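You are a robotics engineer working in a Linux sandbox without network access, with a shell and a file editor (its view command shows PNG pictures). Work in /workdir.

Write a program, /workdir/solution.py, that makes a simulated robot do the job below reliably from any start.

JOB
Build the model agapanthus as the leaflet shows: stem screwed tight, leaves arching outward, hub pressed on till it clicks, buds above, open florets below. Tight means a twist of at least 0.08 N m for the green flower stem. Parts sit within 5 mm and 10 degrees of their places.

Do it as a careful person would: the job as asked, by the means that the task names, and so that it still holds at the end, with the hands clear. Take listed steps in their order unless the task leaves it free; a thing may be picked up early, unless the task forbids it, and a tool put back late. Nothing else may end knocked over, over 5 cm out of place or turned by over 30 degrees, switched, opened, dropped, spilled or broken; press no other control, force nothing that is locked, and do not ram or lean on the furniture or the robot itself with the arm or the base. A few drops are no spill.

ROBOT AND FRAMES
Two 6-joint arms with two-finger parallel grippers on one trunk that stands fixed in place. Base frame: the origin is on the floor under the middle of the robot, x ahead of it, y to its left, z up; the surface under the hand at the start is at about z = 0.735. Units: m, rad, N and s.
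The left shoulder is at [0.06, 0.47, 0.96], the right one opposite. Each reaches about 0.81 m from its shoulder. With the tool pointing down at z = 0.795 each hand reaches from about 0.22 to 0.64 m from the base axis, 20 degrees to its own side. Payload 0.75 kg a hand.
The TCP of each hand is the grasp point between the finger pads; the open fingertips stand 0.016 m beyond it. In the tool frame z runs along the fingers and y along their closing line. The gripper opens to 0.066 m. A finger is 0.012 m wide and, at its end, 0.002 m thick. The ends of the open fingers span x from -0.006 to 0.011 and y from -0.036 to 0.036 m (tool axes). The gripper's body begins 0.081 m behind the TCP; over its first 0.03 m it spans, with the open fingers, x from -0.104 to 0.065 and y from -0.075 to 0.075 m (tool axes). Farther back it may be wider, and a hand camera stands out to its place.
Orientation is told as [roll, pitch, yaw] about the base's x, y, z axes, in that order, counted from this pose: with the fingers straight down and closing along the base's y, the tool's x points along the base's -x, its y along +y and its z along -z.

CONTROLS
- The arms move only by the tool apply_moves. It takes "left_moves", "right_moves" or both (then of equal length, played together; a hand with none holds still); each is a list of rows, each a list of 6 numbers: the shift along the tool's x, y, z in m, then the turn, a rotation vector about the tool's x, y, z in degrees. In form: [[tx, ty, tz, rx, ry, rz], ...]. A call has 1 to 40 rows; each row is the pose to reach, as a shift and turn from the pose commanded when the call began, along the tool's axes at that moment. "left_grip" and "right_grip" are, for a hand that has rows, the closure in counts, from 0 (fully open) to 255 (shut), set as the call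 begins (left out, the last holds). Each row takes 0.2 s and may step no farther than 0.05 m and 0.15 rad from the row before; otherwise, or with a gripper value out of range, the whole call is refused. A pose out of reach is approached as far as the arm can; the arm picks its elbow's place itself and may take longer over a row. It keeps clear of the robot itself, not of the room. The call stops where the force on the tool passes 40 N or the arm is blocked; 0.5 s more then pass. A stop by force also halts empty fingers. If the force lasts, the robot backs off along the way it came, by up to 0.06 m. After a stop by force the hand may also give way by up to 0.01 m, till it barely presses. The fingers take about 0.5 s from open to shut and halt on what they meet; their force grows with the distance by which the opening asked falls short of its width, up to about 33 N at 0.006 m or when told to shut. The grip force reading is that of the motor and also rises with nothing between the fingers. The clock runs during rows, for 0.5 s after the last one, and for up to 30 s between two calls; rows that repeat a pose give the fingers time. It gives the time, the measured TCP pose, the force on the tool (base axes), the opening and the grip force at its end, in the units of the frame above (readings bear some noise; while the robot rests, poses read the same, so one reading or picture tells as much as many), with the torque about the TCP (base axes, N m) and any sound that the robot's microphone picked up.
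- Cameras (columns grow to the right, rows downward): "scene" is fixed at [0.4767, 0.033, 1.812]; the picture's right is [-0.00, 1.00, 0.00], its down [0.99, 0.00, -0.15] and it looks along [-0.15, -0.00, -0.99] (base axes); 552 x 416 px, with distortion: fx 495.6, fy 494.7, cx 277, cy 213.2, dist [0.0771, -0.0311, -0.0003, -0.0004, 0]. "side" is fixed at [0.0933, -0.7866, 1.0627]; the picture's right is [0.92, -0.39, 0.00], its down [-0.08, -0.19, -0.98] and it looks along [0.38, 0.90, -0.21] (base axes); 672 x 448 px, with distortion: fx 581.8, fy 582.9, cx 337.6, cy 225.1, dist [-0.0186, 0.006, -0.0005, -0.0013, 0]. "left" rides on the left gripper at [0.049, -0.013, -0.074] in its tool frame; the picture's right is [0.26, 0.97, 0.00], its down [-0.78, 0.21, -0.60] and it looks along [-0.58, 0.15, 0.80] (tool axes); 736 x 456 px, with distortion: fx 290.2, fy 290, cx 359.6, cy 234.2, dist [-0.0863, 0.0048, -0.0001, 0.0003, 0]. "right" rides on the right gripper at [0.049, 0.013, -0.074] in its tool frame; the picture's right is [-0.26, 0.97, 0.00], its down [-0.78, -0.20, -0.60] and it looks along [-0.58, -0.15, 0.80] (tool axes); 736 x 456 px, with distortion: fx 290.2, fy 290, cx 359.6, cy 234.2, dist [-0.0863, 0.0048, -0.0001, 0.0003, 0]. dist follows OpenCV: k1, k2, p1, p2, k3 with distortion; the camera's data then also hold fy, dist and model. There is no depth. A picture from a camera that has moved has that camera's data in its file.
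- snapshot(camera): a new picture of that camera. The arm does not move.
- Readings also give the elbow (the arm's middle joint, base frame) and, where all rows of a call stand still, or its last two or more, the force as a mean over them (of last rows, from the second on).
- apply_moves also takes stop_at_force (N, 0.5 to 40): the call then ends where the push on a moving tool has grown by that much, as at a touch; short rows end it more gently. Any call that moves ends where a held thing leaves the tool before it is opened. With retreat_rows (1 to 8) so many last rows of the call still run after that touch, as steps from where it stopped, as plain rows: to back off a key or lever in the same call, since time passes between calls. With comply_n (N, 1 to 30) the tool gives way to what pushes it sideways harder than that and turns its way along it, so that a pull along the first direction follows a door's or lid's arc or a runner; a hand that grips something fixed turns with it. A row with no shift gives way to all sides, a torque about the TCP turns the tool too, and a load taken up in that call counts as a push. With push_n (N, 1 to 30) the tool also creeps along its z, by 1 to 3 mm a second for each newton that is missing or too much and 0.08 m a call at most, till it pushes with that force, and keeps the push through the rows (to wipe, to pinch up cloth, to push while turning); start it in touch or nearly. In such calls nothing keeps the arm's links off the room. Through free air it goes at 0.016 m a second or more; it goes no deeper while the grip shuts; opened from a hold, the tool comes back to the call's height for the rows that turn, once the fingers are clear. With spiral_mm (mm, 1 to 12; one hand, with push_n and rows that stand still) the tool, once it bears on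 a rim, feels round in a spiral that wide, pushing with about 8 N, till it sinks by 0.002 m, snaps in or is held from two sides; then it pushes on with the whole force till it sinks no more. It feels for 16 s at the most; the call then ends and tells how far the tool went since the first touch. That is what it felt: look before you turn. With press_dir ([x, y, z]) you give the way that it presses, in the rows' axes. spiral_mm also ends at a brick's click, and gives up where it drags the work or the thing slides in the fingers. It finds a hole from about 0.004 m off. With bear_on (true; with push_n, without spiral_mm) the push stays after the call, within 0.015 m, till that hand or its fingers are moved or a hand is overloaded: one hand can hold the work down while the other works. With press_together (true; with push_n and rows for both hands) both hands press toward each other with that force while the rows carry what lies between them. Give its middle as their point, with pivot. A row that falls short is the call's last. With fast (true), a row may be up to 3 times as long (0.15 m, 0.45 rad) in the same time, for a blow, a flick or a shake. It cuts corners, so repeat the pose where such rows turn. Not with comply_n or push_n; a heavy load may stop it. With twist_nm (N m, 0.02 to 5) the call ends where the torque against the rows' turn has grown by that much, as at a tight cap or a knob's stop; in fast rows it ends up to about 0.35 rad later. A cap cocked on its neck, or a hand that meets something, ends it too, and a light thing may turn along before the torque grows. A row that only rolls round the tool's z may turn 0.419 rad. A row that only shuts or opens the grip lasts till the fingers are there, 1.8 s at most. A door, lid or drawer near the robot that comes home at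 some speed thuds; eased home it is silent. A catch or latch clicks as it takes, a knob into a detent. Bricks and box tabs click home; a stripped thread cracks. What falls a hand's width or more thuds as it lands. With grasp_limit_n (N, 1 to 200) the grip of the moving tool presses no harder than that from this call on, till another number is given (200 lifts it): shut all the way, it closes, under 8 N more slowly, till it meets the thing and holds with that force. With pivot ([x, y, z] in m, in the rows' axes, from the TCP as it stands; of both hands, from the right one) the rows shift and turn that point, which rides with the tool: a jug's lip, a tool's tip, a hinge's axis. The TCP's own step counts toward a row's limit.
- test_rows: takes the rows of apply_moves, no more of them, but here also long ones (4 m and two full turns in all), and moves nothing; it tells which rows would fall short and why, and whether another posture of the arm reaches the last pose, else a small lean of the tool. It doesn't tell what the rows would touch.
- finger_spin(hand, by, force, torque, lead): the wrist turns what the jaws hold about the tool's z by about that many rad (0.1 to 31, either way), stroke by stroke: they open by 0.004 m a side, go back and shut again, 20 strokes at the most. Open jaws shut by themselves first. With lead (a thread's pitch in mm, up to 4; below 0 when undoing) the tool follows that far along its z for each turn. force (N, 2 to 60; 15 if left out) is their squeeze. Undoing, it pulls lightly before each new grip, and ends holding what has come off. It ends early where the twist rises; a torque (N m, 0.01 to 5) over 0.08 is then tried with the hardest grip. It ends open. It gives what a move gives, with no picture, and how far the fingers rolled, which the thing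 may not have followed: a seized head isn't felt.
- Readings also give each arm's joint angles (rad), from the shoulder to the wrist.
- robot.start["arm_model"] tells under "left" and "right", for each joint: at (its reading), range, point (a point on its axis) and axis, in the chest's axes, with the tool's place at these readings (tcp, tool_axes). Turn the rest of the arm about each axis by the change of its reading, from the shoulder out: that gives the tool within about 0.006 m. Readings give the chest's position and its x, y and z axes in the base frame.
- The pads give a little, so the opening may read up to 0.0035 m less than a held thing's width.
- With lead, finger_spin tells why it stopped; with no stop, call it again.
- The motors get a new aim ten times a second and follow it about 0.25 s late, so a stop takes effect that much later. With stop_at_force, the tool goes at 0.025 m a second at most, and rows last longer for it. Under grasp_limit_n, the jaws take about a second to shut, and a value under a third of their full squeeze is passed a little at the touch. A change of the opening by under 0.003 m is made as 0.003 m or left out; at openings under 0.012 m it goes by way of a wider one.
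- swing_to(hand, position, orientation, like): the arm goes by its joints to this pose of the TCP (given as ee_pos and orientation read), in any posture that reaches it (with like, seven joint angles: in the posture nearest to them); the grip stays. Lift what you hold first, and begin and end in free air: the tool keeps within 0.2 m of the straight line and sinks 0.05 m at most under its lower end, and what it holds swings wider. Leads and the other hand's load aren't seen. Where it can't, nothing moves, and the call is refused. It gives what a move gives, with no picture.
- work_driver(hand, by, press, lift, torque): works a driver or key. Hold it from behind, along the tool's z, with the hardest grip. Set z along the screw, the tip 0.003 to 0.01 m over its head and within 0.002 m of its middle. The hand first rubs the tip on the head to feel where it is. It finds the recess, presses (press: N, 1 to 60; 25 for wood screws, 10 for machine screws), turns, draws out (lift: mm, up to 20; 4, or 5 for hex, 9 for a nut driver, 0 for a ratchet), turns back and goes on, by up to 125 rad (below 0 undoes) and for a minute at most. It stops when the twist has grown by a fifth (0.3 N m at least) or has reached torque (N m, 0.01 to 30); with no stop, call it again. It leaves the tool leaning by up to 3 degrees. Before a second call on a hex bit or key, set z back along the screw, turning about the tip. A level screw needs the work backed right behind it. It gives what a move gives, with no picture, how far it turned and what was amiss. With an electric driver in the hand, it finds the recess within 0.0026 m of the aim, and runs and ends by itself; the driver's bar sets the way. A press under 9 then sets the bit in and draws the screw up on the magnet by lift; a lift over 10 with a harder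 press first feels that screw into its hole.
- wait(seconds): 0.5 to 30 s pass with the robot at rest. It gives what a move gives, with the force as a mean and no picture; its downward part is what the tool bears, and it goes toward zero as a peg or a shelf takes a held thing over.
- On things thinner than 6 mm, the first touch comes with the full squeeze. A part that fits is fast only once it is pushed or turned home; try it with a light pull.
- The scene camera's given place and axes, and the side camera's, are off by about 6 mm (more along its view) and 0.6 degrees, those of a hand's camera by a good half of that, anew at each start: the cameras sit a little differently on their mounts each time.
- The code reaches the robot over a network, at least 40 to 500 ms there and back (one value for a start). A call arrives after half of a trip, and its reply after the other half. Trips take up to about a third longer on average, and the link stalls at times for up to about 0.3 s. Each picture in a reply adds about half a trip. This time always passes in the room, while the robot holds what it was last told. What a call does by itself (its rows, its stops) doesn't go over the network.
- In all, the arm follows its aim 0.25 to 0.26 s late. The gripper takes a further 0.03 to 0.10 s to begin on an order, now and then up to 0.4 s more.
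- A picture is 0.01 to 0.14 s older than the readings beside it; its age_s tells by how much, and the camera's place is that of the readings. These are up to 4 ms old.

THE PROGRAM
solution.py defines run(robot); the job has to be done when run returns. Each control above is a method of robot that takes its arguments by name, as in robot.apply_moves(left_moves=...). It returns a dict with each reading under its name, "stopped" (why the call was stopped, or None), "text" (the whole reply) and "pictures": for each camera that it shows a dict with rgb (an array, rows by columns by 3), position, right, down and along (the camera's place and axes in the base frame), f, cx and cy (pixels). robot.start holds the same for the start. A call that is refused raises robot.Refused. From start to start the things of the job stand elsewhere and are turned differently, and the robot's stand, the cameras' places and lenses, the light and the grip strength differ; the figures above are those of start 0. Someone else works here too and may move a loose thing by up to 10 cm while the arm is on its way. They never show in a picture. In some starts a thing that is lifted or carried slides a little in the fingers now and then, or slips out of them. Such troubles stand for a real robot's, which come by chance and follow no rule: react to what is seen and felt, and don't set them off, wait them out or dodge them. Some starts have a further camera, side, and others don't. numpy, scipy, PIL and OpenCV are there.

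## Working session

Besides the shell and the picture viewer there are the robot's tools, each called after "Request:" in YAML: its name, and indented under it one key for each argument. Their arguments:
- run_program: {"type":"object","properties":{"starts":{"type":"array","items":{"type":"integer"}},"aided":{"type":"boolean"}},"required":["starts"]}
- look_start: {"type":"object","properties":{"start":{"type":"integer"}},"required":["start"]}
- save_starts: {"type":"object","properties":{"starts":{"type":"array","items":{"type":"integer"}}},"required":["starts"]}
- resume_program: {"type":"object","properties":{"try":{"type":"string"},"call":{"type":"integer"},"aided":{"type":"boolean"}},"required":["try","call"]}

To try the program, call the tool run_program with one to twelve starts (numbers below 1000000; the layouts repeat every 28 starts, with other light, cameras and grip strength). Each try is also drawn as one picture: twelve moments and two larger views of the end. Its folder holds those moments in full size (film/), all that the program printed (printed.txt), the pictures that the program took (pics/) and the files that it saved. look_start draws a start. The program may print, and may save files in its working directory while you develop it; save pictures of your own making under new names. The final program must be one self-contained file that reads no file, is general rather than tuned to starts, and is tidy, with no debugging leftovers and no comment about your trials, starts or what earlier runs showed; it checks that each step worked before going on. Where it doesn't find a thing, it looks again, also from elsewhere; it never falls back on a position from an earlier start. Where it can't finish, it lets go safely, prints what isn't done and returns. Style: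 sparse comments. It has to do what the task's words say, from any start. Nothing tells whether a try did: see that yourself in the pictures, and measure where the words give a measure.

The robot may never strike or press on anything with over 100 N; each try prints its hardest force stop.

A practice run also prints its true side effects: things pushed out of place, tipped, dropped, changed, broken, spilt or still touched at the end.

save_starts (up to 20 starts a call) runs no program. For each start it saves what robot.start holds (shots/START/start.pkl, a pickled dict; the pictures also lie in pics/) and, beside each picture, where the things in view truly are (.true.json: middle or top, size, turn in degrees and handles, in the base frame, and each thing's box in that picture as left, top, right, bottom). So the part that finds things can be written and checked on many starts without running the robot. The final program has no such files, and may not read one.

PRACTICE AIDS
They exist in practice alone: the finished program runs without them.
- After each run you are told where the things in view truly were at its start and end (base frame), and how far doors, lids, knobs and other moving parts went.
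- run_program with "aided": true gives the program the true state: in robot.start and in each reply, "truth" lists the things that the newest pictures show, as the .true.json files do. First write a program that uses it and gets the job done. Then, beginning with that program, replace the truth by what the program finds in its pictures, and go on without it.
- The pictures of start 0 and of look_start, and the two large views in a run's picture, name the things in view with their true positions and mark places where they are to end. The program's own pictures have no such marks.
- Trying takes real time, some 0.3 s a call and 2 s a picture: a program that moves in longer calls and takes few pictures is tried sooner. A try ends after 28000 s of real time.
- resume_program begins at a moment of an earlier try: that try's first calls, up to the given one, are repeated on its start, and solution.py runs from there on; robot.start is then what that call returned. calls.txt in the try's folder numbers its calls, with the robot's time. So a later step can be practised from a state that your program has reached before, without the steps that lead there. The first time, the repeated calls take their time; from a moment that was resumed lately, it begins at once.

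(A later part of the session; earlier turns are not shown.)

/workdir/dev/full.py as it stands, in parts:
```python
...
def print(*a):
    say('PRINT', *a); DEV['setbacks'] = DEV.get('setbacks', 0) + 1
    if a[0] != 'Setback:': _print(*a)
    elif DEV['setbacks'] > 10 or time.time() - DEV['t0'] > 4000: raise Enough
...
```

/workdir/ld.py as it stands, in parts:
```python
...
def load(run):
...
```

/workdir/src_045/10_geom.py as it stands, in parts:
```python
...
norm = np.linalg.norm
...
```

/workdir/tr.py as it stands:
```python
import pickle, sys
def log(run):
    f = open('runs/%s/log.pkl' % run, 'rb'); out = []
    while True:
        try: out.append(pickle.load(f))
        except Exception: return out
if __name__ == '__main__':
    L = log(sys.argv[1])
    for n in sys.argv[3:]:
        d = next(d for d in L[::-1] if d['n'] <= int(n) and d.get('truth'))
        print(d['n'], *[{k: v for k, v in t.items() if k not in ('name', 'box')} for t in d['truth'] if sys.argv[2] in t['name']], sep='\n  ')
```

Request:
run_program:
  starts: [100,101,102,103,104,105,106,107,108,109,110,111]
  aided: false

```text
start 100: the program ran to its end; ended at 1694 s after 1128 calls; force stops 0; side effects: none; picture: runs/045_start100/film.png
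truly, at the start (base frame, m): stone plinth middle [0.523, 0.04, 0.761], turned -86.0 degrees; strap leaf middle [0.423, -0.269, 0.786], turned -101.0 degrees; strap leaf middle [0.472, -0.278, 0.786], turned -101.0 degrees; strap leaf middle [0.521, -0.288, 0.786], turned -101.0 degrees; strap leaf middle [0.57, -0.297, 0.786], turned -101.0 degrees; purple bud middle [0.43, 0.398, 0.778], turned -90.0 degrees; purple bud middle [0.43, 0.333, 0.778], turned -90.0 degrees; purple bud middle [0.43, 0.268, 0.778], turned -90.0 degrees; purple bud middle [0.43, 0.203, 0.778], turned -90.0 degrees; purple bud middle [0.5, 0.398, 0.778], turned -90.0 degrees; purple bud middle [0.5, 0.333, 0.778], turned -90.0 degrees; open blue floret middle [0.364, 0.376, 0.745], turned 174.0 degrees; open blue floret middle [0.379, 0.089, 0.745], turned -8.0 degrees; open blue floret middle [0.62, 0.316, 0.745], turned 43.0 degrees; open blue floret middle [0.479, 0.136, 0.745], turned 97.0 degrees; open blue floret middle [0.385, 0.182, 0.745], turned -34.0 degrees
truly, at the end (base frame, m): stone plinth middle [0.407, -0.066, 0.761], turned -91.0 degrees; strap leaf middle [0.476, -0.067, 0.804], turned -1.0 degrees; strap leaf middle [0.408, 0.004, 0.804], turned 89.0 degrees; strap leaf middle [0.405, -0.135, 0.804], turned -91.0 degrees; strap leaf middle [0.337, -0.064, 0.804], turned 179.0 degrees; purple bud middle [0.397, -0.095, 0.979], turned -23.0 degrees; purple bud middle [0.377, -0.063, 0.98], turned -89.0 degrees; purple bud middle [0.398, -0.036, 0.979], turned -128.0 degrees; purple bud middle [0.431, -0.084, 0.979], turned 53.0 degrees; purple bud middle [0.409, -0.069, 0.989], turned -54.0 degrees; purple bud middle [0.43, -0.047, 0.98], turned -19.0 degrees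; open blue floret middle [0.421, -0.021, 0.958], turned -6.0 degrees; open blue floret middle [0.369, -0.093, 0.958], turned -4.0 degrees; open blue floret middle [0.453, -0.067, 0.958], turned -31.0 degrees; open blue floret middle [0.42, -0.11, 0.958], turned -23.0 degrees; open blue floret middle [0.369, -0.038, 0.958], turned 20.0 degrees
The agapanthus is built.

start 101: the program ran to its end; ended at 1572 s after 1009 calls; force stops 0; side effects: none; picture: runs/045_start101/film.png
truly, at the start (base frame, m): stone plinth middle [0.485, 0.055, 0.761], turned -91.0 degrees; strap leaf middle [0.377, -0.252, 0.786], turned -83.0 degrees; strap leaf middle [0.426, -0.247, 0.786], turned -83.0 degrees; strap leaf middle [0.476, -0.241, 0.786], turned -83.0 degrees; strap leaf middle [0.526, -0.235, 0.786], turned -83.0 degrees; purple bud middle [0.38, 0.448, 0.778], turned -90.0 degrees; purple bud middle [0.38, 0.383, 0.778], turned -90.0 degrees; purple bud middle [0.38, 0.318, 0.778], turned -90.0 degrees; purple bud middle [0.38, 0.253, 0.778], turned -90.0 degrees; purple bud middle [0.45, 0.448, 0.778], turned -90.0 degrees; purple bud middle [0.45, 0.383, 0.778], turned -90.0 degrees; open blue floret middle [0.43, 0.489, 0.745], turned -103.0 degrees; open blue floret middle [0.331, 0.131, 0.745], turned -162.0 degrees; open blue floret middle [0.442, 0.506, 0.745], turned 115.0 degrees; open blue floret middle [0.527, 0.188, 0.745], turned 31.0 degrees; open blue floret middle [0.416, 0.162, 0.745], turned 137.0 degrees
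truly, at the end (base frame, m): stone plinth middle [0.347, -0.044, 0.761], turned -99.0 degrees; strap leaf middle [0.358, 0.024, 0.804], turned 81.0 degrees; strap leaf middle [0.335, -0.112, 0.804], turned -99.0 degrees; strap leaf middle [0.278, -0.033, 0.804], turned 171.0 degrees; strap leaf middle [0.415, -0.055, 0.804], turned -9.0 degrees; purple bud middle [0.332, -0.017, 0.979], turned 178.0 degrees; purple bud middle [0.316, -0.048, 0.979], turned 174.0 degrees; purple bud middle [0.374, -0.054, 0.98], turned 140.0 degrees; purple bud middle [0.347, -0.047, 0.989], turned 137.0 degrees; purple bud middle [0.344, -0.073, 0.98], turned -11.0 degrees; purple bud middle [0.367, -0.022, 0.98], turned -149.0 degrees; open blue floret middle [0.305, -0.023, 0.958], turned 0.0 degrees; open blue floret middle [0.368, -0.085, 0.958], turned 148.0 degrees; open blue floret middle [0.392, -0.039, 0.96], turned 37.0 degrees; open blue floret middle [0.313, -0.076, 0.958], turned 96.0 degrees; open blue floret middle [0.352, 0.002, 0.958], turned 32.0 degrees
The agapanthus is built.

start 102: the program ran to its end; ended at 1728 s after 1275 calls; force stops 0; side effects: none; picture: runs/045_start102/film.png
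truly, at the start (base frame, m): stone plinth middle [0.462, 0.037, 0.761], turned -81.0 degrees; strap leaf middle [0.375, -0.252, 0.786], turned -90.0 degrees; strap leaf middle [0.425, -0.252, 0.786], turned -90.0 degrees; strap leaf middle [0.475, -0.252, 0.786], turned -90.0 degrees; strap leaf middle [0.525, -0.252, 0.786], turned -90.0 degrees; purple bud middle [0.38, 0.448, 0.778], turned -90.0 degrees; purple bud middle [0.38, 0.383, 0.778], turned -90.0 degrees; purple bud middle [0.38, 0.318, 0.778], turned -90.0 degrees; purple bud middle [0.38, 0.253, 0.778], turned -90.0 degrees; purple bud middle [0.45, 0.448, 0.778], turned -90.0 degrees; purple bud middle [0.45, 0.382, 0.778], turned -90.0 degrees; open blue floret middle [0.316, 0.456, 0.745], turned -164.0 degrees; open blue floret middle [0.456, -0.057, 0.745], turned 28.0 degrees; open blue floret middle [0.532, 0.15, 0.745], turned -117.0 degrees; open blue floret middle [0.353, 0.043, 0.745], turned -133.0 degrees; open blue floret middle [0.576, 0.163, 0.745], turned -12.0 degrees
truly, at the end (base frame, m): stone plinth middle [0.349, 0.096, 0.761], turned -76.0 degrees; strap leaf middle [0.415, 0.113, 0.804], turned 14.0 degrees; strap leaf middle [0.366, 0.029, 0.804], turned -76.0 degrees; strap leaf middle [0.332, 0.163, 0.804], turned 104.0 degrees; strap leaf middle [0.282, 0.078, 0.804], turned -166.0 degrees; purple bud middle [0.325, 0.079, 0.98], turned -162.0 degrees; purple bud middle [0.361, 0.124, 0.979], turned -83.0 degrees; purple bud middle [0.346, 0.094, 0.989], turned -131.0 degrees; purple bud middle [0.357, 0.067, 0.979], turned 11.0 degrees; purple bud middle [0.328, 0.116, 0.98], turned -137.0 degrees; purple bud middle [0.379, 0.094, 0.979], turned -95.0 degrees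; open blue floret middle [0.388, 0.121, 0.958], turned -18.0 degrees; open blue floret middle [0.384, 0.065, 0.958], turned -170.0 degrees; open blue floret middle [0.302, 0.097, 0.959], turned -93.0 degrees; open blue floret middle [0.332, 0.052, 0.958], turned -9.0 degrees; open blue floret middle [0.338, 0.141, 0.958], turned 31.0 degrees
Setback: the leaf has shifted in the hand
The agapanthus is built.

start 103: the program ran to its end; ended at 1642 s after 1135 calls; force stops 0; side effects: none; picture: runs/045_start103/film.png
truly, at the start (base frame, m): stone plinth middle [0.447, -0.019, 0.761], turned -96.0 degrees; strap leaf middle [0.375, -0.352, 0.786], turned -90.0 degrees; strap leaf middle [0.425, -0.352, 0.786], turned -90.0 degrees; strap leaf middle [0.475, -0.352, 0.786], turned -90.0 degrees; strap leaf middle [0.525, -0.352, 0.786], turned -90.0 degrees; purple bud middle [0.38, 0.348, 0.778], turned -90.0 degrees; purple bud middle [0.38, 0.283, 0.778], turned -90.0 degrees; purple bud middle [0.38, 0.218, 0.778], turned -90.0 degrees; purple bud middle [0.38, 0.153, 0.778], turned -90.0 degrees; purple bud middle [0.45, 0.348, 0.778], turned -90.0 degrees; purple bud middle [0.45, 0.282, 0.778], turned -90.0 degrees; open blue floret middle [0.564, -0.047, 0.745], turned -173.0 degrees; open blue floret middle [0.326, 0.127, 0.745], turned -159.0 degrees; open blue floret middle [0.487, 0.46, 0.737], turned 10.0 degrees; open blue floret middle [0.589, 0.216, 0.745], turned 134.0 degrees; open blue floret middle [0.397, 0.396, 0.745], turned -112.0 degrees
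truly, at the end (base frame, m): stone plinth middle [0.37, -0.067, 0.761], turned -110.0 degrees; strap leaf middle [0.435, -0.091, 0.804], turned -20.0 degrees; strap leaf middle [0.393, -0.002, 0.804], turned 70.0 degrees; strap leaf middle [0.305, -0.044, 0.804], turned 160.0 degrees; strap leaf middle [0.346, -0.132, 0.804], turned -110.0 degrees; purple bud middle [0.398, -0.076, 0.98], turned -72.0 degrees; purple bud middle [0.343, -0.079, 0.98], turned -74.0 degrees; purple bud middle [0.352, -0.043, 0.979], turned -120.0 degrees; purple bud middle [0.372, -0.065, 0.989], turned 0.0 degrees; purple bud middle [0.372, -0.097, 0.98], turned -34.0 degrees; purple bud middle [0.387, -0.043, 0.98], turned -61.0 degrees; open blue floret middle [0.326, -0.053, 0.958], turned 55.0 degrees; open blue floret middle [0.414, -0.053, 0.958], turned -13.0 degrees; open blue floret middle [0.343, -0.105, 0.958], turned 4.0 degrees; open blue floret middle [0.398, -0.104, 0.958], turned 19.0 degrees; open blue floret middle [0.371, -0.021, 0.958], turned 13.0 degrees
The agapanthus is built.

start 104: the program ran to its end; ended at 1714 s after 1139 calls; force stops 0; side effects: none; picture: runs/045_start104/film.png
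truly, at the start (base frame, m): stone plinth middle [0.455, 0.041, 0.761], turned -88.0 degrees; strap leaf middle [0.372, -0.242, 0.786], turned -89.0 degrees; strap leaf middle [0.422, -0.242, 0.786], turned -89.0 degrees; strap leaf middle [0.472, -0.241, 0.786], turned -89.0 degrees; strap leaf middle [0.522, -0.24, 0.786], turned -89.0 degrees; purple bud middle [0.38, 0.448, 0.778], turned -90.0 degrees; purple bud middle [0.38, 0.383, 0.778], turned -90.0 degrees; purple bud middle [0.38, 0.318, 0.778], turned -90.0 degrees; purple bud middle [0.38, 0.253, 0.778], turned -90.0 degrees; purple bud middle [0.45, 0.448, 0.778], turned -90.0 degrees; purple bud middle [0.45, 0.382, 0.778], turned -90.0 degrees; open blue floret middle [0.353, -0.011, 0.745], turned -137.0 degrees; open blue floret middle [0.362, 0.144, 0.745], turned -146.0 degrees; open blue floret middle [0.492, 0.144, 0.745], turned -118.0 degrees; open blue floret middle [0.699, 0.398, 0.745], turned -26.0 degrees; open blue floret middle [0.325, 0.418, 0.745], turned -25.0 degrees
truly, at the end (base frame, m): stone plinth middle [0.351, -0.042, 0.761], turned -104.0 degrees; strap leaf middle [0.367, 0.025, 0.804], turned 76.0 degrees; strap leaf middle [0.418, -0.059, 0.804], turned -14.0 degrees; strap leaf middle [0.335, -0.109, 0.804], turned -104.0 degrees; strap leaf middle [0.283, -0.026, 0.804], turned 166.0 degrees; purple bud middle [0.38, -0.049, 0.979], turned -79.0 degrees; purple bud middle [0.351, -0.072, 0.979], turned -22.0 degrees; purple bud middle [0.322, -0.052, 0.98], turned 180.0 degrees; purple bud middle [0.331, -0.018, 0.979], turned -138.0 degrees; purple bud middle [0.367, -0.016, 0.979], turned 179.0 degrees; purple bud middle [0.351, -0.039, 0.989], turned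 -176.0 degrees; open blue floret middle [0.381, -0.077, 0.958], turned 23.0 degrees; open blue floret middle [0.327, -0.082, 0.958], turned 9.0 degrees; open blue floret middle [0.35, 0.004, 0.959], turned 51.0 degrees; open blue floret middle [0.306, -0.03, 0.958], turned -45.0 degrees; open blue floret middle [0.394, -0.025, 0.958], turned -9.0 degrees
Setback: the plinth is not where it should be
The agapanthus is built.

start 105: the program ran to its end; ended at 2010 s after 1180 calls; force stops 0; side effects: none; picture: runs/045_start105/film.png
truly, at the start (base frame, m): stone plinth middle [0.485, -0.016, 0.761], turned -92.0 degrees; strap leaf middle [0.372, -0.352, 0.786], turned -88.0 degrees; strap leaf middle [0.422, -0.35, 0.786], turned -88.0 degrees; strap leaf middle [0.472, -0.349, 0.786], turned -88.0 degrees; strap leaf middle [0.522, -0.347, 0.786], turned -88.0 degrees; purple bud middle [0.38, 0.348, 0.778], turned -90.0 degrees; purple bud middle [0.38, 0.283, 0.778], turned -90.0 degrees; purple bud middle [0.38, 0.218, 0.778], turned -90.0 degrees; purple bud middle [0.38, 0.153, 0.778], turned -90.0 degrees; purple bud middle [0.45, 0.348, 0.778], turned -90.0 degrees; purple bud middle [0.45, 0.283, 0.778], turned -90.0 degrees; open blue floret middle [0.383, 0.06, 0.745], turned -31.0 degrees; open blue floret middle [0.477, 0.09, 0.745], turned 86.0 degrees; open blue floret middle [0.296, 0.289, 0.745], turned 25.0 degrees; open blue floret middle [0.64, 0.337, 0.745], turned 39.0 degrees; open blue floret middle [0.55, 0.18, 0.76], turned 34.0 degrees
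truly, at the end (base frame, m): stone plinth middle [0.388, -0.097, 0.761], turned -75.0 degrees; strap leaf middle [0.454, -0.078, 0.804], turned 15.0 degrees; strap leaf middle [0.406, -0.164, 0.804], turned -75.0 degrees; strap leaf middle [0.321, -0.115, 0.804], turned -165.0 degrees; strap leaf middle [0.37, -0.03, 0.804], turned 105.0 degrees; purple bud middle [0.417, -0.096, 0.98], turned -55.0 degrees; purple bud middle [0.398, -0.124, 0.98], turned -45.0 degrees; purple bud middle [0.364, -0.08, 0.98], turned -123.0 degrees; purple bud middle [0.386, -0.095, 0.989], turned 15.0 degrees; purple bud middle [0.364, -0.115, 0.98], turned -30.0 degrees; purple bud middle [0.4, -0.071, 0.98], turned -57.0 degrees; open blue floret middle [0.427, -0.072, 0.958], turned 3.0 degrees; open blue floret middle [0.424, -0.127, 0.958], turned 11.0 degrees; open blue floret middle [0.376, -0.053, 0.959], turned 53.0 degrees; open blue floret middle [0.371, -0.14, 0.958], turned 42.0 degrees; open blue floret middle [0.341, -0.095, 0.958], turned 67.0 degrees
Setback: the plinth is not where it should be
The agapanthus is built.

start 106: the program ran to its end; ended at 1823 s after 1136 calls; force stops 0; side effects: none; picture: runs/045_start106/film.png
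truly, at the start (base frame, m): stone plinth middle [0.396, 0.035, 0.761], turned -103.0 degrees; strap leaf middle [0.325, -0.302, 0.786], turned -90.0 degrees; strap leaf middle [0.375, -0.302, 0.786], turned -90.0 degrees; strap leaf middle [0.425, -0.302, 0.786], turned -90.0 degrees; strap leaf middle [0.475, -0.302, 0.786], turned -90.0 degrees; purple bud middle [0.33, 0.398, 0.778], turned -90.0 degrees; purple bud middle [0.33, 0.333, 0.778], turned -90.0 degrees; purple bud middle [0.33, 0.268, 0.778], turned -90.0 degrees; purple bud middle [0.33, 0.203, 0.778], turned -90.0 degrees; purple bud middle [0.4, 0.398, 0.778], turned -90.0 degrees; purple bud middle [0.4, 0.333, 0.778], turned -90.0 degrees; open blue floret middle [0.291, 0.138, 0.745], turned -59.0 degrees; open blue floret middle [0.539, 0.056, 0.745], turned -33.0 degrees; open blue floret middle [0.267, 0.203, 0.745], turned 172.0 degrees; open blue floret middle [0.278, 0.432, 0.745], turned 125.0 degrees; open blue floret middle [0.569, 0.441, 0.745], turned 15.0 degrees
truly, at the end (base frame, m): stone plinth middle [0.315, 0.024, 0.761], turned -104.0 degrees; strap leaf middle [0.382, 0.007, 0.804], turned -14.0 degrees; strap leaf middle [0.248, 0.041, 0.804], turned 166.0 degrees; strap leaf middle [0.332, 0.091, 0.804], turned 76.0 degrees; strap leaf middle [0.299, -0.043, 0.804], turned -104.0 degrees; purple bud middle [0.287, 0.014, 0.98], turned -74.0 degrees; purple bud middle [0.294, 0.045, 0.98], turned -142.0 degrees; purple bud middle [0.328, 0.05, 0.98], turned -75.0 degrees; purple bud middle [0.344, 0.015, 0.98], turned 50.0 degrees; purple bud middle [0.32, -0.005, 0.98], turned -10.0 degrees; purple bud middle [0.315, 0.028, 0.989], turned -115.0 degrees; open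 blue floret middle [0.345, -0.012, 0.958], turned 1.0 degrees; open blue floret middle [0.271, 0.037, 0.959], turned -57.0 degrees; open blue floret middle [0.312, 0.07, 0.958], turned 22.0 degrees; open blue floret middle [0.292, -0.016, 0.958], turned 88.0 degrees; open blue floret middle [0.358, 0.041, 0.958], turned -8.0 degrees
Setback: the left arm stopped: row 31 (row 31: the arm would meet the robot's body; short by 0.005 m and 0.017 rad)
The agapanthus is built.

start 107: the program ran to its end; ended at 1626 s after 1102 calls; force stops 0; side effects: none; picture: runs/045_start107/film.png
truly, at the start (base frame, m): stone plinth middle [0.521, 0.055, 0.761], turned -93.0 degrees; strap leaf middle [0.42, -0.232, 0.786], turned -92.0 degrees; strap leaf middle [0.47, -0.233, 0.786], turned -92.0 degrees; strap leaf middle [0.52, -0.235, 0.786], turned -92.0 degrees; strap leaf middle [0.57, -0.236, 0.786], turned -92.0 degrees; purple bud middle [0.43, 0.448, 0.778], turned -90.0 degrees; purple bud middle [0.43, 0.383, 0.778], turned -90.0 degrees; purple bud middle [0.43, 0.318, 0.778], turned -90.0 degrees; purple bud middle [0.43, 0.253, 0.778], turned -90.0 degrees; purple bud middle [0.5, 0.448, 0.778], turned -90.0 degrees; purple bud middle [0.5, 0.383, 0.778], turned -90.0 degrees; open blue floret middle [0.53, 0.155, 0.745], turned 110.0 degrees; open blue floret middle [0.399, 0.195, 0.745], turned -35.0 degrees; open blue floret middle [0.395, 0.532, 0.743], turned -42.0 degrees; open blue floret middle [0.676, 0.395, 0.745], turned -12.0 degrees; open blue floret middle [0.366, 0.374, 0.745], turned -15.0 degrees
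truly, at the end (base frame, m): stone plinth middle [0.403, 0.078, 0.761], turned -97.0 degrees; strap leaf middle [0.472, 0.069, 0.804], turned -7.0 degrees; strap leaf middle [0.413, 0.146, 0.804], turned 83.0 degrees; strap leaf middle [0.395, 0.009, 0.804], turned -97.0 degrees; strap leaf middle [0.335, 0.086, 0.804], turned 173.0 degrees; purple bud middle [0.381, 0.098, 0.979], turned -129.0 degrees; purple bud middle [0.378, 0.062, 0.98], turned 125.0 degrees; purple bud middle [0.411, 0.049, 0.98], turned -18.0 degrees; purple bud middle [0.432, 0.077, 0.98], turned 20.0 degrees; purple bud middle [0.406, 0.076, 0.989], turned -91.0 degrees; purple bud middle [0.414, 0.106, 0.98], turned -100.0 degrees; open blue floret middle [0.395, 0.123, 0.959], turned 57.0 degrees; open blue floret middle [0.357, 0.083, 0.958], turned 22.0 degrees; open blue floret middle [0.438, 0.046, 0.958], turned -12.0 degrees; open blue floret middle [0.384, 0.035, 0.958], turned 15.0 degrees; open blue floret middle [0.444, 0.099, 0.958], turned -45.0 degrees
The agapanthus is built.

start 108: the program ran to its end; ended at 1912 s after 1231 calls; force stops 0; side effects: none; picture: runs/045_start108/film.png
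truly, at the start (base frame, m): stone plinth middle [0.457, -0.049, 0.761], turned -100.0 degrees; strap leaf middle [0.375, -0.352, 0.786], turned -90.0 degrees; strap leaf middle [0.425, -0.352, 0.786], turned -90.0 degrees; strap leaf middle [0.475, -0.352, 0.786], turned -90.0 degrees; strap leaf middle [0.525, -0.352, 0.786], turned -90.0 degrees; purple bud middle [0.38, 0.348, 0.778], turned -90.0 degrees; purple bud middle [0.38, 0.283, 0.778], turned -90.0 degrees; purple bud middle [0.38, 0.218, 0.778], turned -90.0 degrees; purple bud middle [0.38, 0.153, 0.778], turned -90.0 degrees; purple bud middle [0.45, 0.348, 0.778], turned -90.0 degrees; purple bud middle [0.45, 0.283, 0.778], turned -90.0 degrees; open blue floret middle [0.359, -0.062, 0.745], turned -112.0 degrees; open blue floret middle [0.492, 0.097, 0.756], turned 174.0 degrees; open blue floret middle [0.312, 0.391, 0.745], turned 112.0 degrees; open blue floret middle [0.301, 0.089, 0.745], turned 75.0 degrees; open blue floret middle [0.569, -0.141, 0.745], turned -25.0 degrees
truly, at the end (base frame, m): stone plinth middle [0.379, -0.07, 0.761], turned -113.0 degrees; strap leaf middle [0.407, -0.006, 0.804], turned 67.0 degrees; strap leaf middle [0.352, -0.134, 0.804], turned -113.0 degrees; strap leaf middle [0.316, -0.043, 0.804], turned 157.0 degrees; strap leaf middle [0.443, -0.096, 0.804], turned -23.0 degrees; purple bud middle [0.363, -0.046, 0.98], turned -100.0 degrees; purple bud middle [0.378, -0.1, 0.98], turned 171.0 degrees; purple bud middle [0.407, -0.08, 0.98], turned 140.0 degrees; purple bud middle [0.382, -0.067, 0.989], turned 113.0 degrees; purple bud middle [0.35, -0.073, 0.98], turned 178.0 degrees; purple bud middle [0.399, -0.047, 0.98], turned -148.0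 degrees; open blue floret middle [0.403, -0.11, 0.958], turned 150.0 degrees; open blue floret middle [0.385, -0.024, 0.958], turned 133.0 degrees; open blue floret middle [0.347, -0.102, 0.959], turned 0.0 degrees; open blue floret middle [0.425, -0.063, 0.959], turned -17.0 degrees; open blue floret middle [0.337, -0.051, 0.958], turned -176.0 degrees
The agapanthus is built.

start 109: the program ran to its end; ended at 1701 s after 1142 calls; force stops 0; side effects: none; picture: runs/045_start109/film.png
truly, at the start (base frame, m): stone plinth middle [0.467, 0.042, 0.761], turned -77.0 degrees; strap leaf middle [0.375, -0.252, 0.786], turned -90.0 degrees; strap leaf middle [0.425, -0.252, 0.786], turned -90.0 degrees; strap leaf middle [0.475, -0.252, 0.786], turned -90.0 degrees; strap leaf middle [0.525, -0.252, 0.786], turned -90.0 degrees; purple bud middle [0.38, 0.448, 0.778], turned -90.0 degrees; purple bud middle [0.38, 0.383, 0.778], turned -90.0 degrees; purple bud middle [0.38, 0.318, 0.778], turned -90.0 degrees; purple bud middle [0.38, 0.253, 0.778], turned -90.0 degrees; purple bud middle [0.45, 0.448, 0.778], turned -90.0 degrees; purple bud middle [0.45, 0.382, 0.778], turned -90.0 degrees; open blue floret middle [0.325, 0.375, 0.745], turned 175.0 degrees; open blue floret middle [0.303, 0.099, 0.745], turned 61.0 degrees; open blue floret middle [0.373, 0.155, 0.745], turned -124.0 degrees; open blue floret middle [0.383, 0.513, 0.745], turned -78.0 degrees; open blue floret middle [0.68, 0.362, 0.745], turned -176.0 degrees
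truly, at the end (base frame, m): stone plinth middle [0.361, -0.054, 0.761], turned -82.0 degrees; strap leaf middle [0.43, -0.044, 0.804], turned 8.0 degrees; strap leaf middle [0.352, 0.015, 0.804], turned 98.0 degrees; strap leaf middle [0.292, -0.063, 0.804], turned -172.0 degrees; strap leaf middle [0.371, -0.122, 0.804], turned -82.0 degrees; purple bud middle [0.372, -0.081, 0.98], turned -78.0 degrees; purple bud middle [0.334, -0.04, 0.979], turned -152.0 degrees; purple bud middle [0.339, -0.073, 0.98], turned 98.0 degrees; purple bud middle [0.367, -0.024, 0.979], turned -70.0 degrees; purple bud middle [0.39, -0.052, 0.98], turned 91.0 degrees; purple bud middle [0.358, -0.054, 0.989], turned 157.0 degrees; open blue floret middle [0.394, -0.021, 0.958], turned -5.0 degrees; open blue floret middle [0.402, -0.075, 0.958], turned 120.0 degrees; open blue floret middle [0.342, -0.011, 0.959], turned 10.0 degrees; open blue floret middle [0.353, -0.099, 0.958], turned 130.0 degrees; open blue floret middle [0.315, -0.058, 0.959], turned 82.0 degrees
Setback: the plinth is not where it should be
The agapanthus is built.

start 110: the program ran to its end; ended at 1841 s after 1251 calls; force stops 0; side effects: none; picture: runs/045_start110/film.png
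truly, at the start (base frame, m): stone plinth middle [0.49, 0.06, 0.761], turned -104.0 degrees; strap leaf middle [0.375, -0.252, 0.786], turned -90.0 degrees; strap leaf middle [0.425, -0.252, 0.786], turned -90.0 degrees; strap leaf middle [0.475, -0.252, 0.786], turned -90.0 degrees; strap leaf middle [0.525, -0.252, 0.786], turned -90.0 degrees; purple bud middle [0.38, 0.448, 0.778], turned -90.0 degrees; purple bud middle [0.38, 0.383, 0.778], turned -90.0 degrees; purple bud middle [0.38, 0.318, 0.778], turned -90.0 degrees; purple bud middle [0.38, 0.253, 0.778], turned -90.0 degrees; purple bud middle [0.45, 0.448, 0.778], turned -90.0 degrees; purple bud middle [0.45, 0.383, 0.778], turned -90.0 degrees; open blue floret middle [0.587, 0.338, 0.745], turned 130.0 degrees; open blue floret middle [0.335, 0.045, 0.745], turned 139.0 degrees; open blue floret middle [0.632, 0.463, 0.745], turned 128.0 degrees; open blue floret middle [0.297, 0.248, 0.745], turned 11.0 degrees; open blue floret middle [0.57, 0.199, 0.745], turned -56.0 degrees
truly, at the end (base frame, m): stone plinth middle [0.364, 0.055, 0.761], turned -104.0 degrees; strap leaf middle [0.431, 0.038, 0.804], turned -14.0 degrees; strap leaf middle [0.38, 0.122, 0.804], turned 76.0 degrees; strap leaf middle [0.347, -0.013, 0.804], turned -104.0 degrees; strap leaf middle [0.297, 0.072, 0.804], turned 166.0 degrees; purple bud middle [0.333, 0.053, 0.979], turned -147.0 degrees; purple bud middle [0.351, 0.082, 0.979], turned -132.0 degrees; purple bud middle [0.357, 0.025, 0.979], turned 92.0 degrees; purple bud middle [0.386, 0.075, 0.979], turned -25.0 degrees; purple bud middle [0.39, 0.039, 0.979], turned 83.0 degrees; purple bud middle [0.367, 0.053, 0.989], turned -146.0 degrees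; open blue floret middle [0.374, 0.1, 0.958], turned 18.0 degrees; open blue floret middle [0.324, 0.079, 0.958], turned 8.0 degrees; open blue floret middle [0.381, 0.012, 0.958], turned 82.0 degrees; open blue floret middle [0.41, 0.059, 0.958], turned -46.0 degrees; open blue floret middle [0.329, 0.024, 0.958], turned 71.0 degrees
Setback: the right arm stopped: stopped in row 10 (right hand): the held thing left the tool; the commanded pose is now the measured one
The agapanthus is built.

start 111: the program ran to its end; ended at 2051 s after 1372 calls; force stops 0; side effects: none; picture: runs/045_start111/film.png
truly, at the start (base frame, m): stone plinth middle [0.497, 0.144, 0.761], turned -88.0 degrees; strap leaf middle [0.38, -0.095, 0.786], turned -121.0 degrees; strap leaf middle [0.423, -0.12, 0.786], turned -121.0 degrees; strap leaf middle [0.466, -0.146, 0.786], turned -121.0 degrees; strap leaf middle [0.509, -0.171, 0.786], turned -121.0 degrees; purple bud middle [0.38, 0.548, 0.778], turned -90.0 degrees; purple bud middle [0.38, 0.483, 0.778], turned -90.0 degrees; purple bud middle [0.38, 0.418, 0.778], turned -90.0 degrees; purple bud middle [0.38, 0.353, 0.778], turned -90.0 degrees; purple bud middle [0.45, 0.548, 0.778], turned -90.0 degrees; purple bud middle [0.45, 0.482, 0.778], turned -90.0 degrees; open blue floret middle [0.566, 0.595, 0.745], turned 89.0 degrees; open blue floret middle [0.395, 0.174, 0.745], turned -175.0 degrees; open blue floret middle [0.504, 0.26, 0.745], turned 90.0 degrees; open blue floret middle [0.315, 0.523, 0.745], turned -11.0 degrees; open blue floret middle [0.332, 0.214, 0.745], turned -101.0 degrees
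truly, at the end (base frame, m): stone plinth middle [0.349, 0.192, 0.761], turned -89.0 degrees; strap leaf middle [0.418, 0.193, 0.804], turned 1.0 degrees; strap leaf middle [0.351, 0.122, 0.804], turned -89.0 degrees; strap leaf middle [0.348, 0.261, 0.804], turned 91.0 degrees; strap leaf middle [0.28, 0.19, 0.804], turned -179.0 degrees; purple bud middle [0.32, 0.183, 0.979], turned -176.0 degrees; purple bud middle [0.331, 0.216, 0.979], turned -109.0 degrees; purple bud middle [0.364, 0.217, 0.98], turned -110.0 degrees; purple bud middle [0.352, 0.162, 0.98], turned 179.0 degrees; purple bud middle [0.35, 0.188, 0.989], turned -143.0 degrees; purple bud middle [0.378, 0.183, 0.979], turned 178.0 degrees; open blue floret middle [0.392, 0.207, 0.958], turned -31.0 degrees; open blue floret middle [0.302, 0.205, 0.958], turned -104.0 degrees; open blue floret middle [0.322, 0.152, 0.959], turned 105.0 degrees; open blue floret middle [0.377, 0.154, 0.958], turned 55.0 degrees; open blue floret middle [0.348, 0.238, 0.958], turned 141.0 degrees
Setback: the floret is not where it should be
Setback: the floret is not where it should be
Setback: the floret is not where it should be
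The agapanthus is built.
```

```bash
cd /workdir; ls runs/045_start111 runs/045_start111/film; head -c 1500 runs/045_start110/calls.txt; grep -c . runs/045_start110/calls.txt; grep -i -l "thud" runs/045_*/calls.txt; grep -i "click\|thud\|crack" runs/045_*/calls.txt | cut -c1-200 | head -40
```

```text
runs/045_start111:
calls.txt
film
film.png
pics
printed.txt
solution.py

runs/045_start111/film:
00_0s.png
01_62s.png
02_118s.png
03_224s.png
04_333s.png
05_511s.png
06_743s.png
07_920s.png
08_1134s.png
09_1475s.png
10_1768s.png
11_2051s.png
1 1.1 s wait
2 2.9 s apply_moves
3 3.8 s swing_to
4 6.7 s apply_moves
5 7.6 s apply_moves
6 8.5 s swing_to
7 12.4 s apply_moves
8 16.5 s apply_moves
9 16.6 s snapshot
10 22.4 s apply_moves
11 22.6 s snapshot
12 25.3 s apply_moves
13 25.5 s snapshot
14 32.9 s apply_moves
15 33.0 s snapshot
16 36.6 s apply_moves
17 36.7 s snapshot
18 41.7 s apply_moves
19 41.9 s snapshot
20 47.0 s apply_moves
21 47.2 s snapshot
22 55.0 s apply_moves
23 55.1 s snapshot
24 61.0 s apply_moves
25 61.2 s snapshot
26 70.3 s apply_moves
27 71.6 s apply_moves
28 71.8 s snapshot
29 78.4 s apply_moves
30 78.6 s snapshot
31 81.3 s apply_moves
32 84.9 s apply_moves
33 85.0 s snapshot
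34 90.4 s apply_moves
35 90.6 s snapshot
36 94.0 s apply_moves
37 94.1 s snapshot
38 97.3 s apply_moves
39 97.4 s snapshot
40 104.6 s apply_moves
41 104.8 s snapshot
42 107.7 s apply_moves
43 107.9 s snapshot
44 111.1 s apply_moves
45 111.2 s snapshot
46 116.2 s apply_moves
47 116.3 s snapshot
48 119.5 s apply_moves
49 119.7 s snapshot
50 123.1 s apply_moves
51 123.3 s snapshot
52 131.0 s apply_moves
53 131.1 s snapshot
54 134.3 s apply_moves
55 140.4 s snapshot
56 140.7 s snapshot
57 155.1 s apply_moves
58 155.3 s snapshot
59 156.9 s apply_moves
60 163.0 s apply_moves
61 163.2 s snapshot
62 164.9 s apply_moves
63 165.1 s snapshot
64 167.5 s apply_moves
65 168.4 s apply_moves
66 169.7 s apply_moves
67 172.5 s apply_moves
68 172.7 s snapshot
69 178.6 s apply_moves
70 181.9 s apply_moves
71 183.2 s apply_moves
72 185.9 s apply_m1251
```

View /workdir/runs/045_start111/film.png

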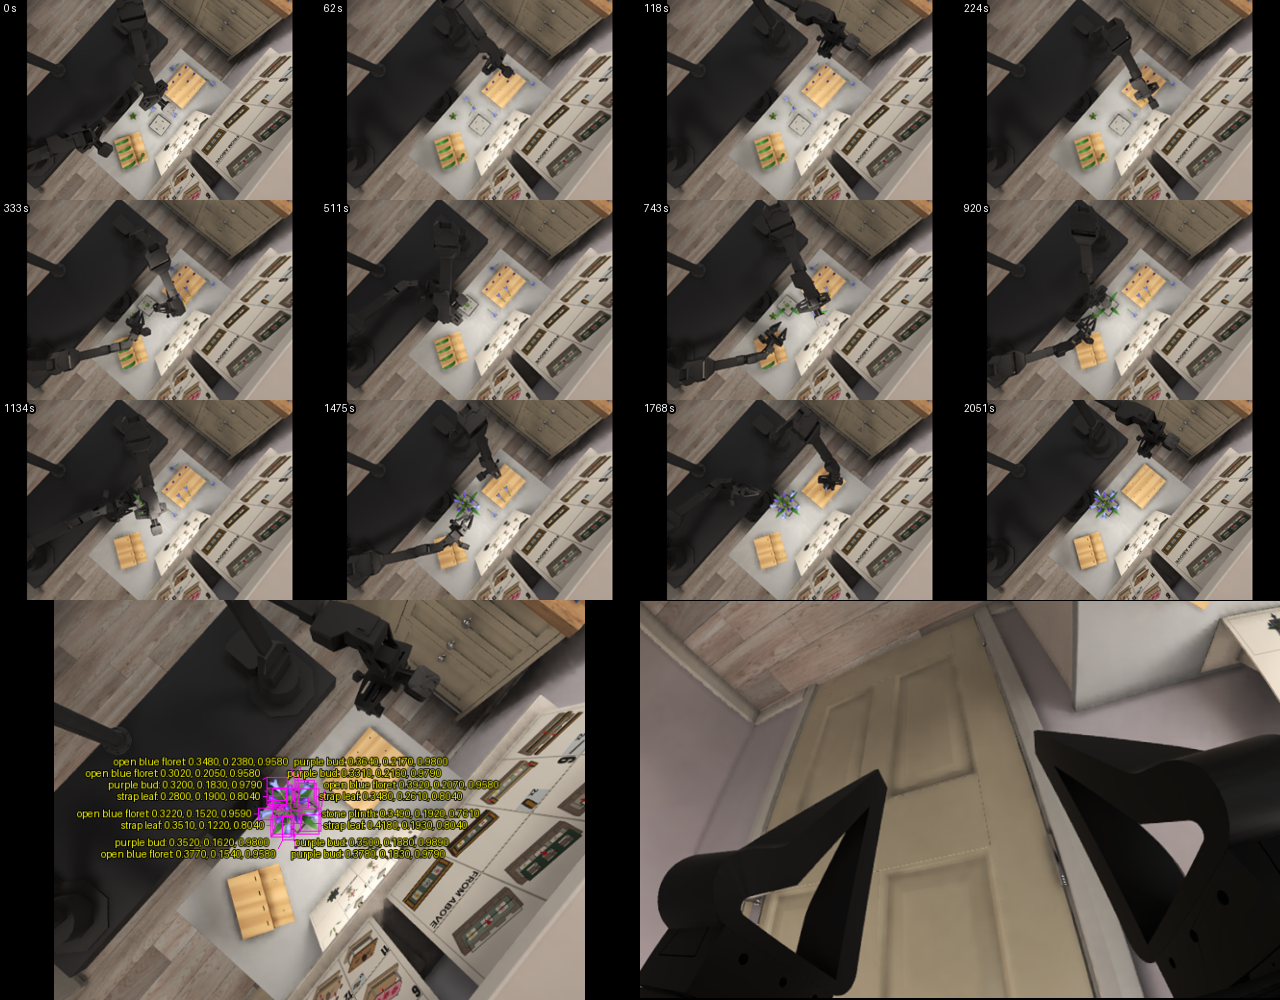

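```bash
cd /workdir; cat > t79.py <<'E'
import glob, json, cv2, numpy as np
ends = {100: (.407, -.066), 101: (.347, -.044), 102: (.349, .096), 103: (.37, -.067), 104: (.351, -.042), 105: (.388, -.097), 106: (.315, .024), 107: (.403, .078), 108: (.379, -.07), 109: (.361, -.054), 110: (.364, .055), 111: (.349, .192)}
tiles = []
for n, xy in ends.items():
    files = sorted(glob.glob('runs/045_start%d/pics/*.png' % n), key=lambda f: int(f.split('/')[-1].split('_')[0]))[-4:]
    def info(f):
        p = json.load(open(f[:-4] + '.json')); d = np.r_[xy, 0.9] - p['position']
        return p, d, np.array([d @ p['right'], d @ p['down'], d @ p['along']])
    f = min(files, key=lambda f: abs(info(f)[1][2]) / np.linalg.norm(info(f)[1])); p, d, c = info(f)
    u = c[:2] / c[2] * p['f'] + [p['cx'], p['cy']]; up = -np.array([p['right'][2], p['down'][2]])
    M = cv2.getRotationMatrix2D(tuple(u), np.degrees(np.arctan2(-up[0], up[1])), 320 / (0.36 * p['f'] / c[2])); M[:, 2] += 160 - u
    im = cv2.warpAffine(cv2.imread(f), M, (320, 320), flags=cv2.INTER_CUBIC); cv2.putText(im, str(n), (4, 18), 0, 0.6, (0, 255, 255), 2); tiles.append(im)
cv2.imwrite('v/ends045.png', np.vstack([np.hstack(tiles[k:k + 4]) for k in (0, 4, 8)]))
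E
python t79.py; for r in runs/044_*; do echo -n "$r last stroke: "; grep -h "twist" $r/trace.txt | tail -4 | awk '{printf "%s ", $NF}'; echo -n " first: "; grep -h "twist" $r/trace.txt | head -4 | awk '{printf "%s ", $NF}'; echo -n " clicks: "; grep -c "click\|snap'" $r/trace.txt; done; cat > t80.py <<'E'
# twist on the collar, and how far the plinth turns meanwhile
import sys, numpy as np
from tr import log
for run in sys.argv[1:]:
    run = run.split('/')[-1]; L = log(run)
    k = next(i for i, d in enumerate(L) if d['args'].get('grasp_limit_n') == 24); hand = 'left' if 'left_moves' in L[k]['args'] else 'right'
    yaw = lambda d: next((t.get('turn', t.get('yaw')) for t in d['truth'] if 'plinth' in t['name']), None)
    print(run, [round(L[i][hand + '_ft_torque'][2], 2) for i in range(k, k + 5)], [yaw(L[i]) for i in range(k, k + 6)])
E
python t80.py runs/044_*
```

```text
runs/044_start73 last stroke: -0.006 0.121 0.139 0.089  first: 0.021 -0.009 0.001 0.011  clicks: 1
runs/044_start74 last stroke: 0.030 0.120 0.180 0.160  first: -0.008 0.020 0.019 0.020  clicks: 1
runs/044_start75 last stroke: 0.042 0.123 0.170 0.140  first: 0.052 0.041 0.041 0.051  clicks: 1
runs/044_start76 last stroke: 0.063 0.141 0.127 0.148  first: 0.061 0.051 0.032 0.004  clicks: 1
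runs/044_start77 last stroke: 0.034 0.140 0.072 0.152  first: 0.002 0.020 0.061 0.007  clicks: 1
runs/044_start78 last stroke: 0.040 0.070 0.130 0.109  first: 0.072 0.030 -0.031 0.038  clicks: 1
runs/044_start79 last stroke: 0.032 0.161 0.174 0.124  first: 0.019 0.010 0.032 0.028  clicks: 1
runs/044_start80 last stroke: 0.021 0.120 0.149 0.172  first: 0.001 0.022 0.048 0.031  clicks: 1
runs/044_start81 last stroke: 0.013 0.082 0.129 0.169  first: 0.031 0.042 0.043 0.008  clicks: 1
runs/044_start82 last stroke: 0.033 0.130 0.119 0.109  first: 0.052 -0.010 0.027 0.042  clicks: 1
runs/044_start84 last stroke: 0.042 0.104 0.178 0.135  first: 0.022 0.031 -0.003 0.031  clicks: 1
runs/044_start85 last stroke: 0.039 0.145 0.210 0.164  first: 0.042 0.022 0.060 -0.016  clicks: 1
044_start73 [0.01, 0.29, 0.33, 0.19, 0.21] [-91.0, -91.0, -91.0, -91.0, -91.0, -91.0]
044_start74 [-0.02, 0.4, 0.18, 0.25, 0.28] [-74.0, -74.0, -74.0, -74.0, -74.0, -74.0]
044_start75 [0.08, 0.38, 0.49, 0.48, 0.4] [-111.0, -111.0, -111.0, -111.0, -111.0, -111.0]
044_start76 [-0.14, 0.42, 0.35, 0.35, 0.2] [-95.0, -95.0, -96.0, -96.0, -96.0, -96.0]
044_start77 [-0.04, 0.31, 0.25, 0.2, 0.21] [-82.0, -82.0, -82.0, -82.0, -82.0, -82.0]
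044_start78 [0.19, 0.24, 0.18, 0.14, 0.39] [-93.0, -94.0, -94.0, -94.0, -94.0, -94.0]
044_start79 [0.15, 0.01, 0.22, 0.45, 0.36] [-99.0, -99.0, -99.0, -99.0, -99.0, -99.0]
044_start80 [0.05, 0.35, 0.3, 0.22, 0.11] [-118.0, -118.0, -118.0, -118.0, -118.0, -118.0]
044_start81 [-0.15, 0.14, 0.2, 0.47, 0.54] [-79.0, -79.0, -79.0, -79.0, -79.0, -79.0]
044_start82 [-0.05, 0.27, 0.22, 0.2, 0.18] [-90.0, -90.0, -90.0, -90.0, -90.0, -90.0]
044_start84 [-0.04, 0.28, 0.22, 0.2, 0.17] [-111.0, -111.0, -111.0, -111.0, -111.0, -111.0]
044_start85 [0.16, 0.31, 0.24, 0.16, 0.12] [-80.0, -80.0, -80.0, -80.0, -80.0, -80.0]
```

View /workdir/v/ends045.png

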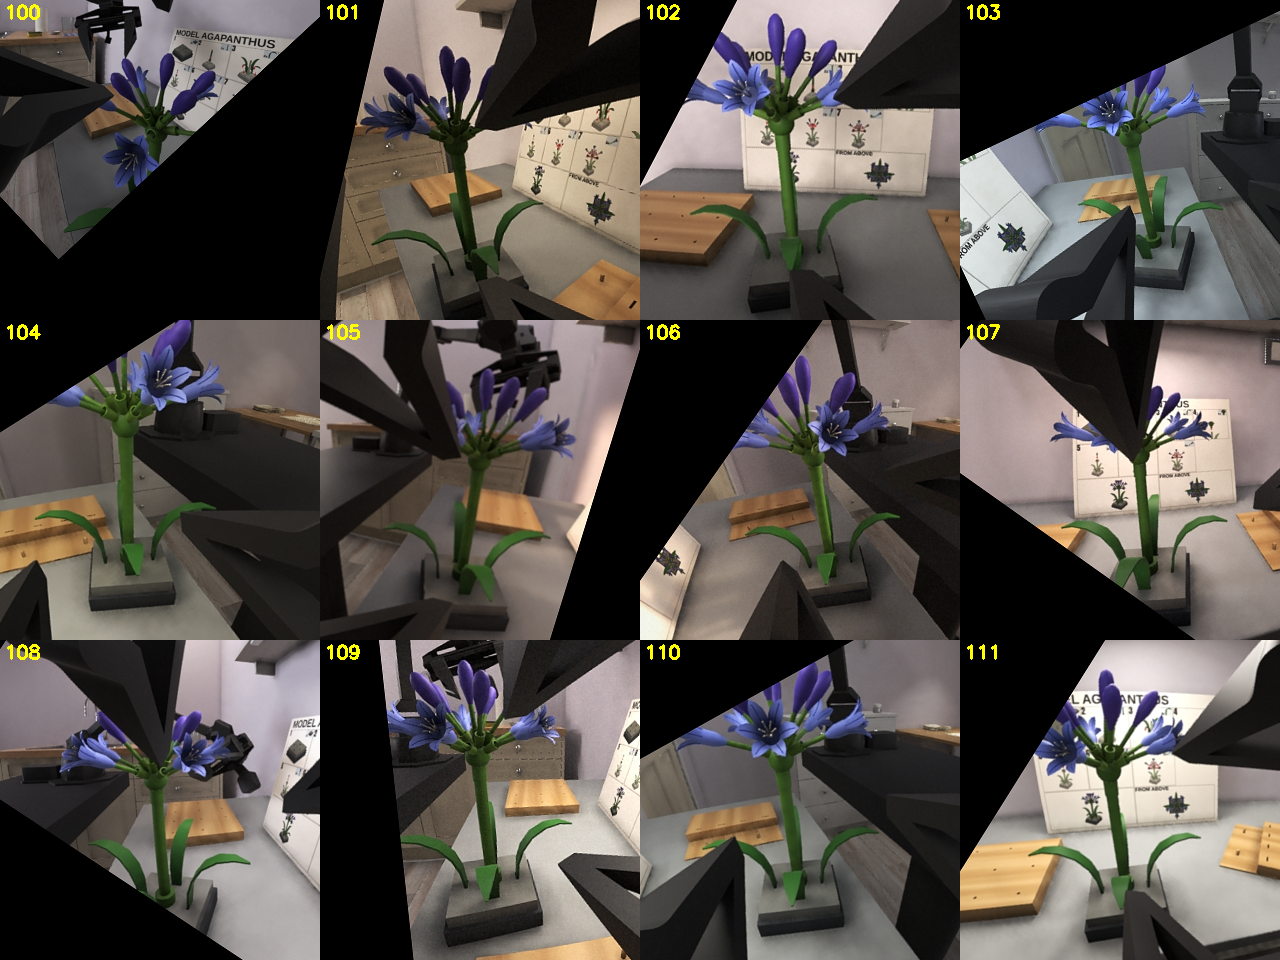

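```bash
cd /workdir && md5sum solution.py final_045.py && wc -l solution.py && python -m py_compile solution.py && echo compiled && grep -nE "open\(|pickle|truth|imwrite|\.save\(|np\.load|json" solution.py | head -20; echo ---; grep -nE "#" solution.py | head -80
```

```text
bb181f9cccbbe8f1536ea705fc3ac9a8  solution.py
bb181f9cccbbe8f1536ea705fc3ac9a8  final_045.py
2661 solution.py
compiled
---
20:# ---------------------------------------------------------------- geometry
129:# -------------------------------------------------------------- kinematics
235:# ------------------------------------------------------------------ shapes
348:# ------------------------------------------------------- the kit and the robot
497:# ------------------------------------------------- pictures and calibration
759:# ------------------------------------------------- fitting shapes to edges
832:        # Blur carries a bright background's colour some pixels deep into a dark part.
920:# ----------------------------------------------------------- finding things
1148:# ---------------------------------------------------- clearance and routes
1303:# ------------------------------------------------------------------- grips
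1417:# ------------------------------------------------------------------ motion
1618:# ------------------------------------------------------------------ survey
1861:# ---------------------------------------------------------------- planning
1980:# ---------------------------------------------------------------- handling
2095:            # In a single view, many wrong swings fit as well as the right one.
2357:# ----------------------------------------------------------------- the job
```

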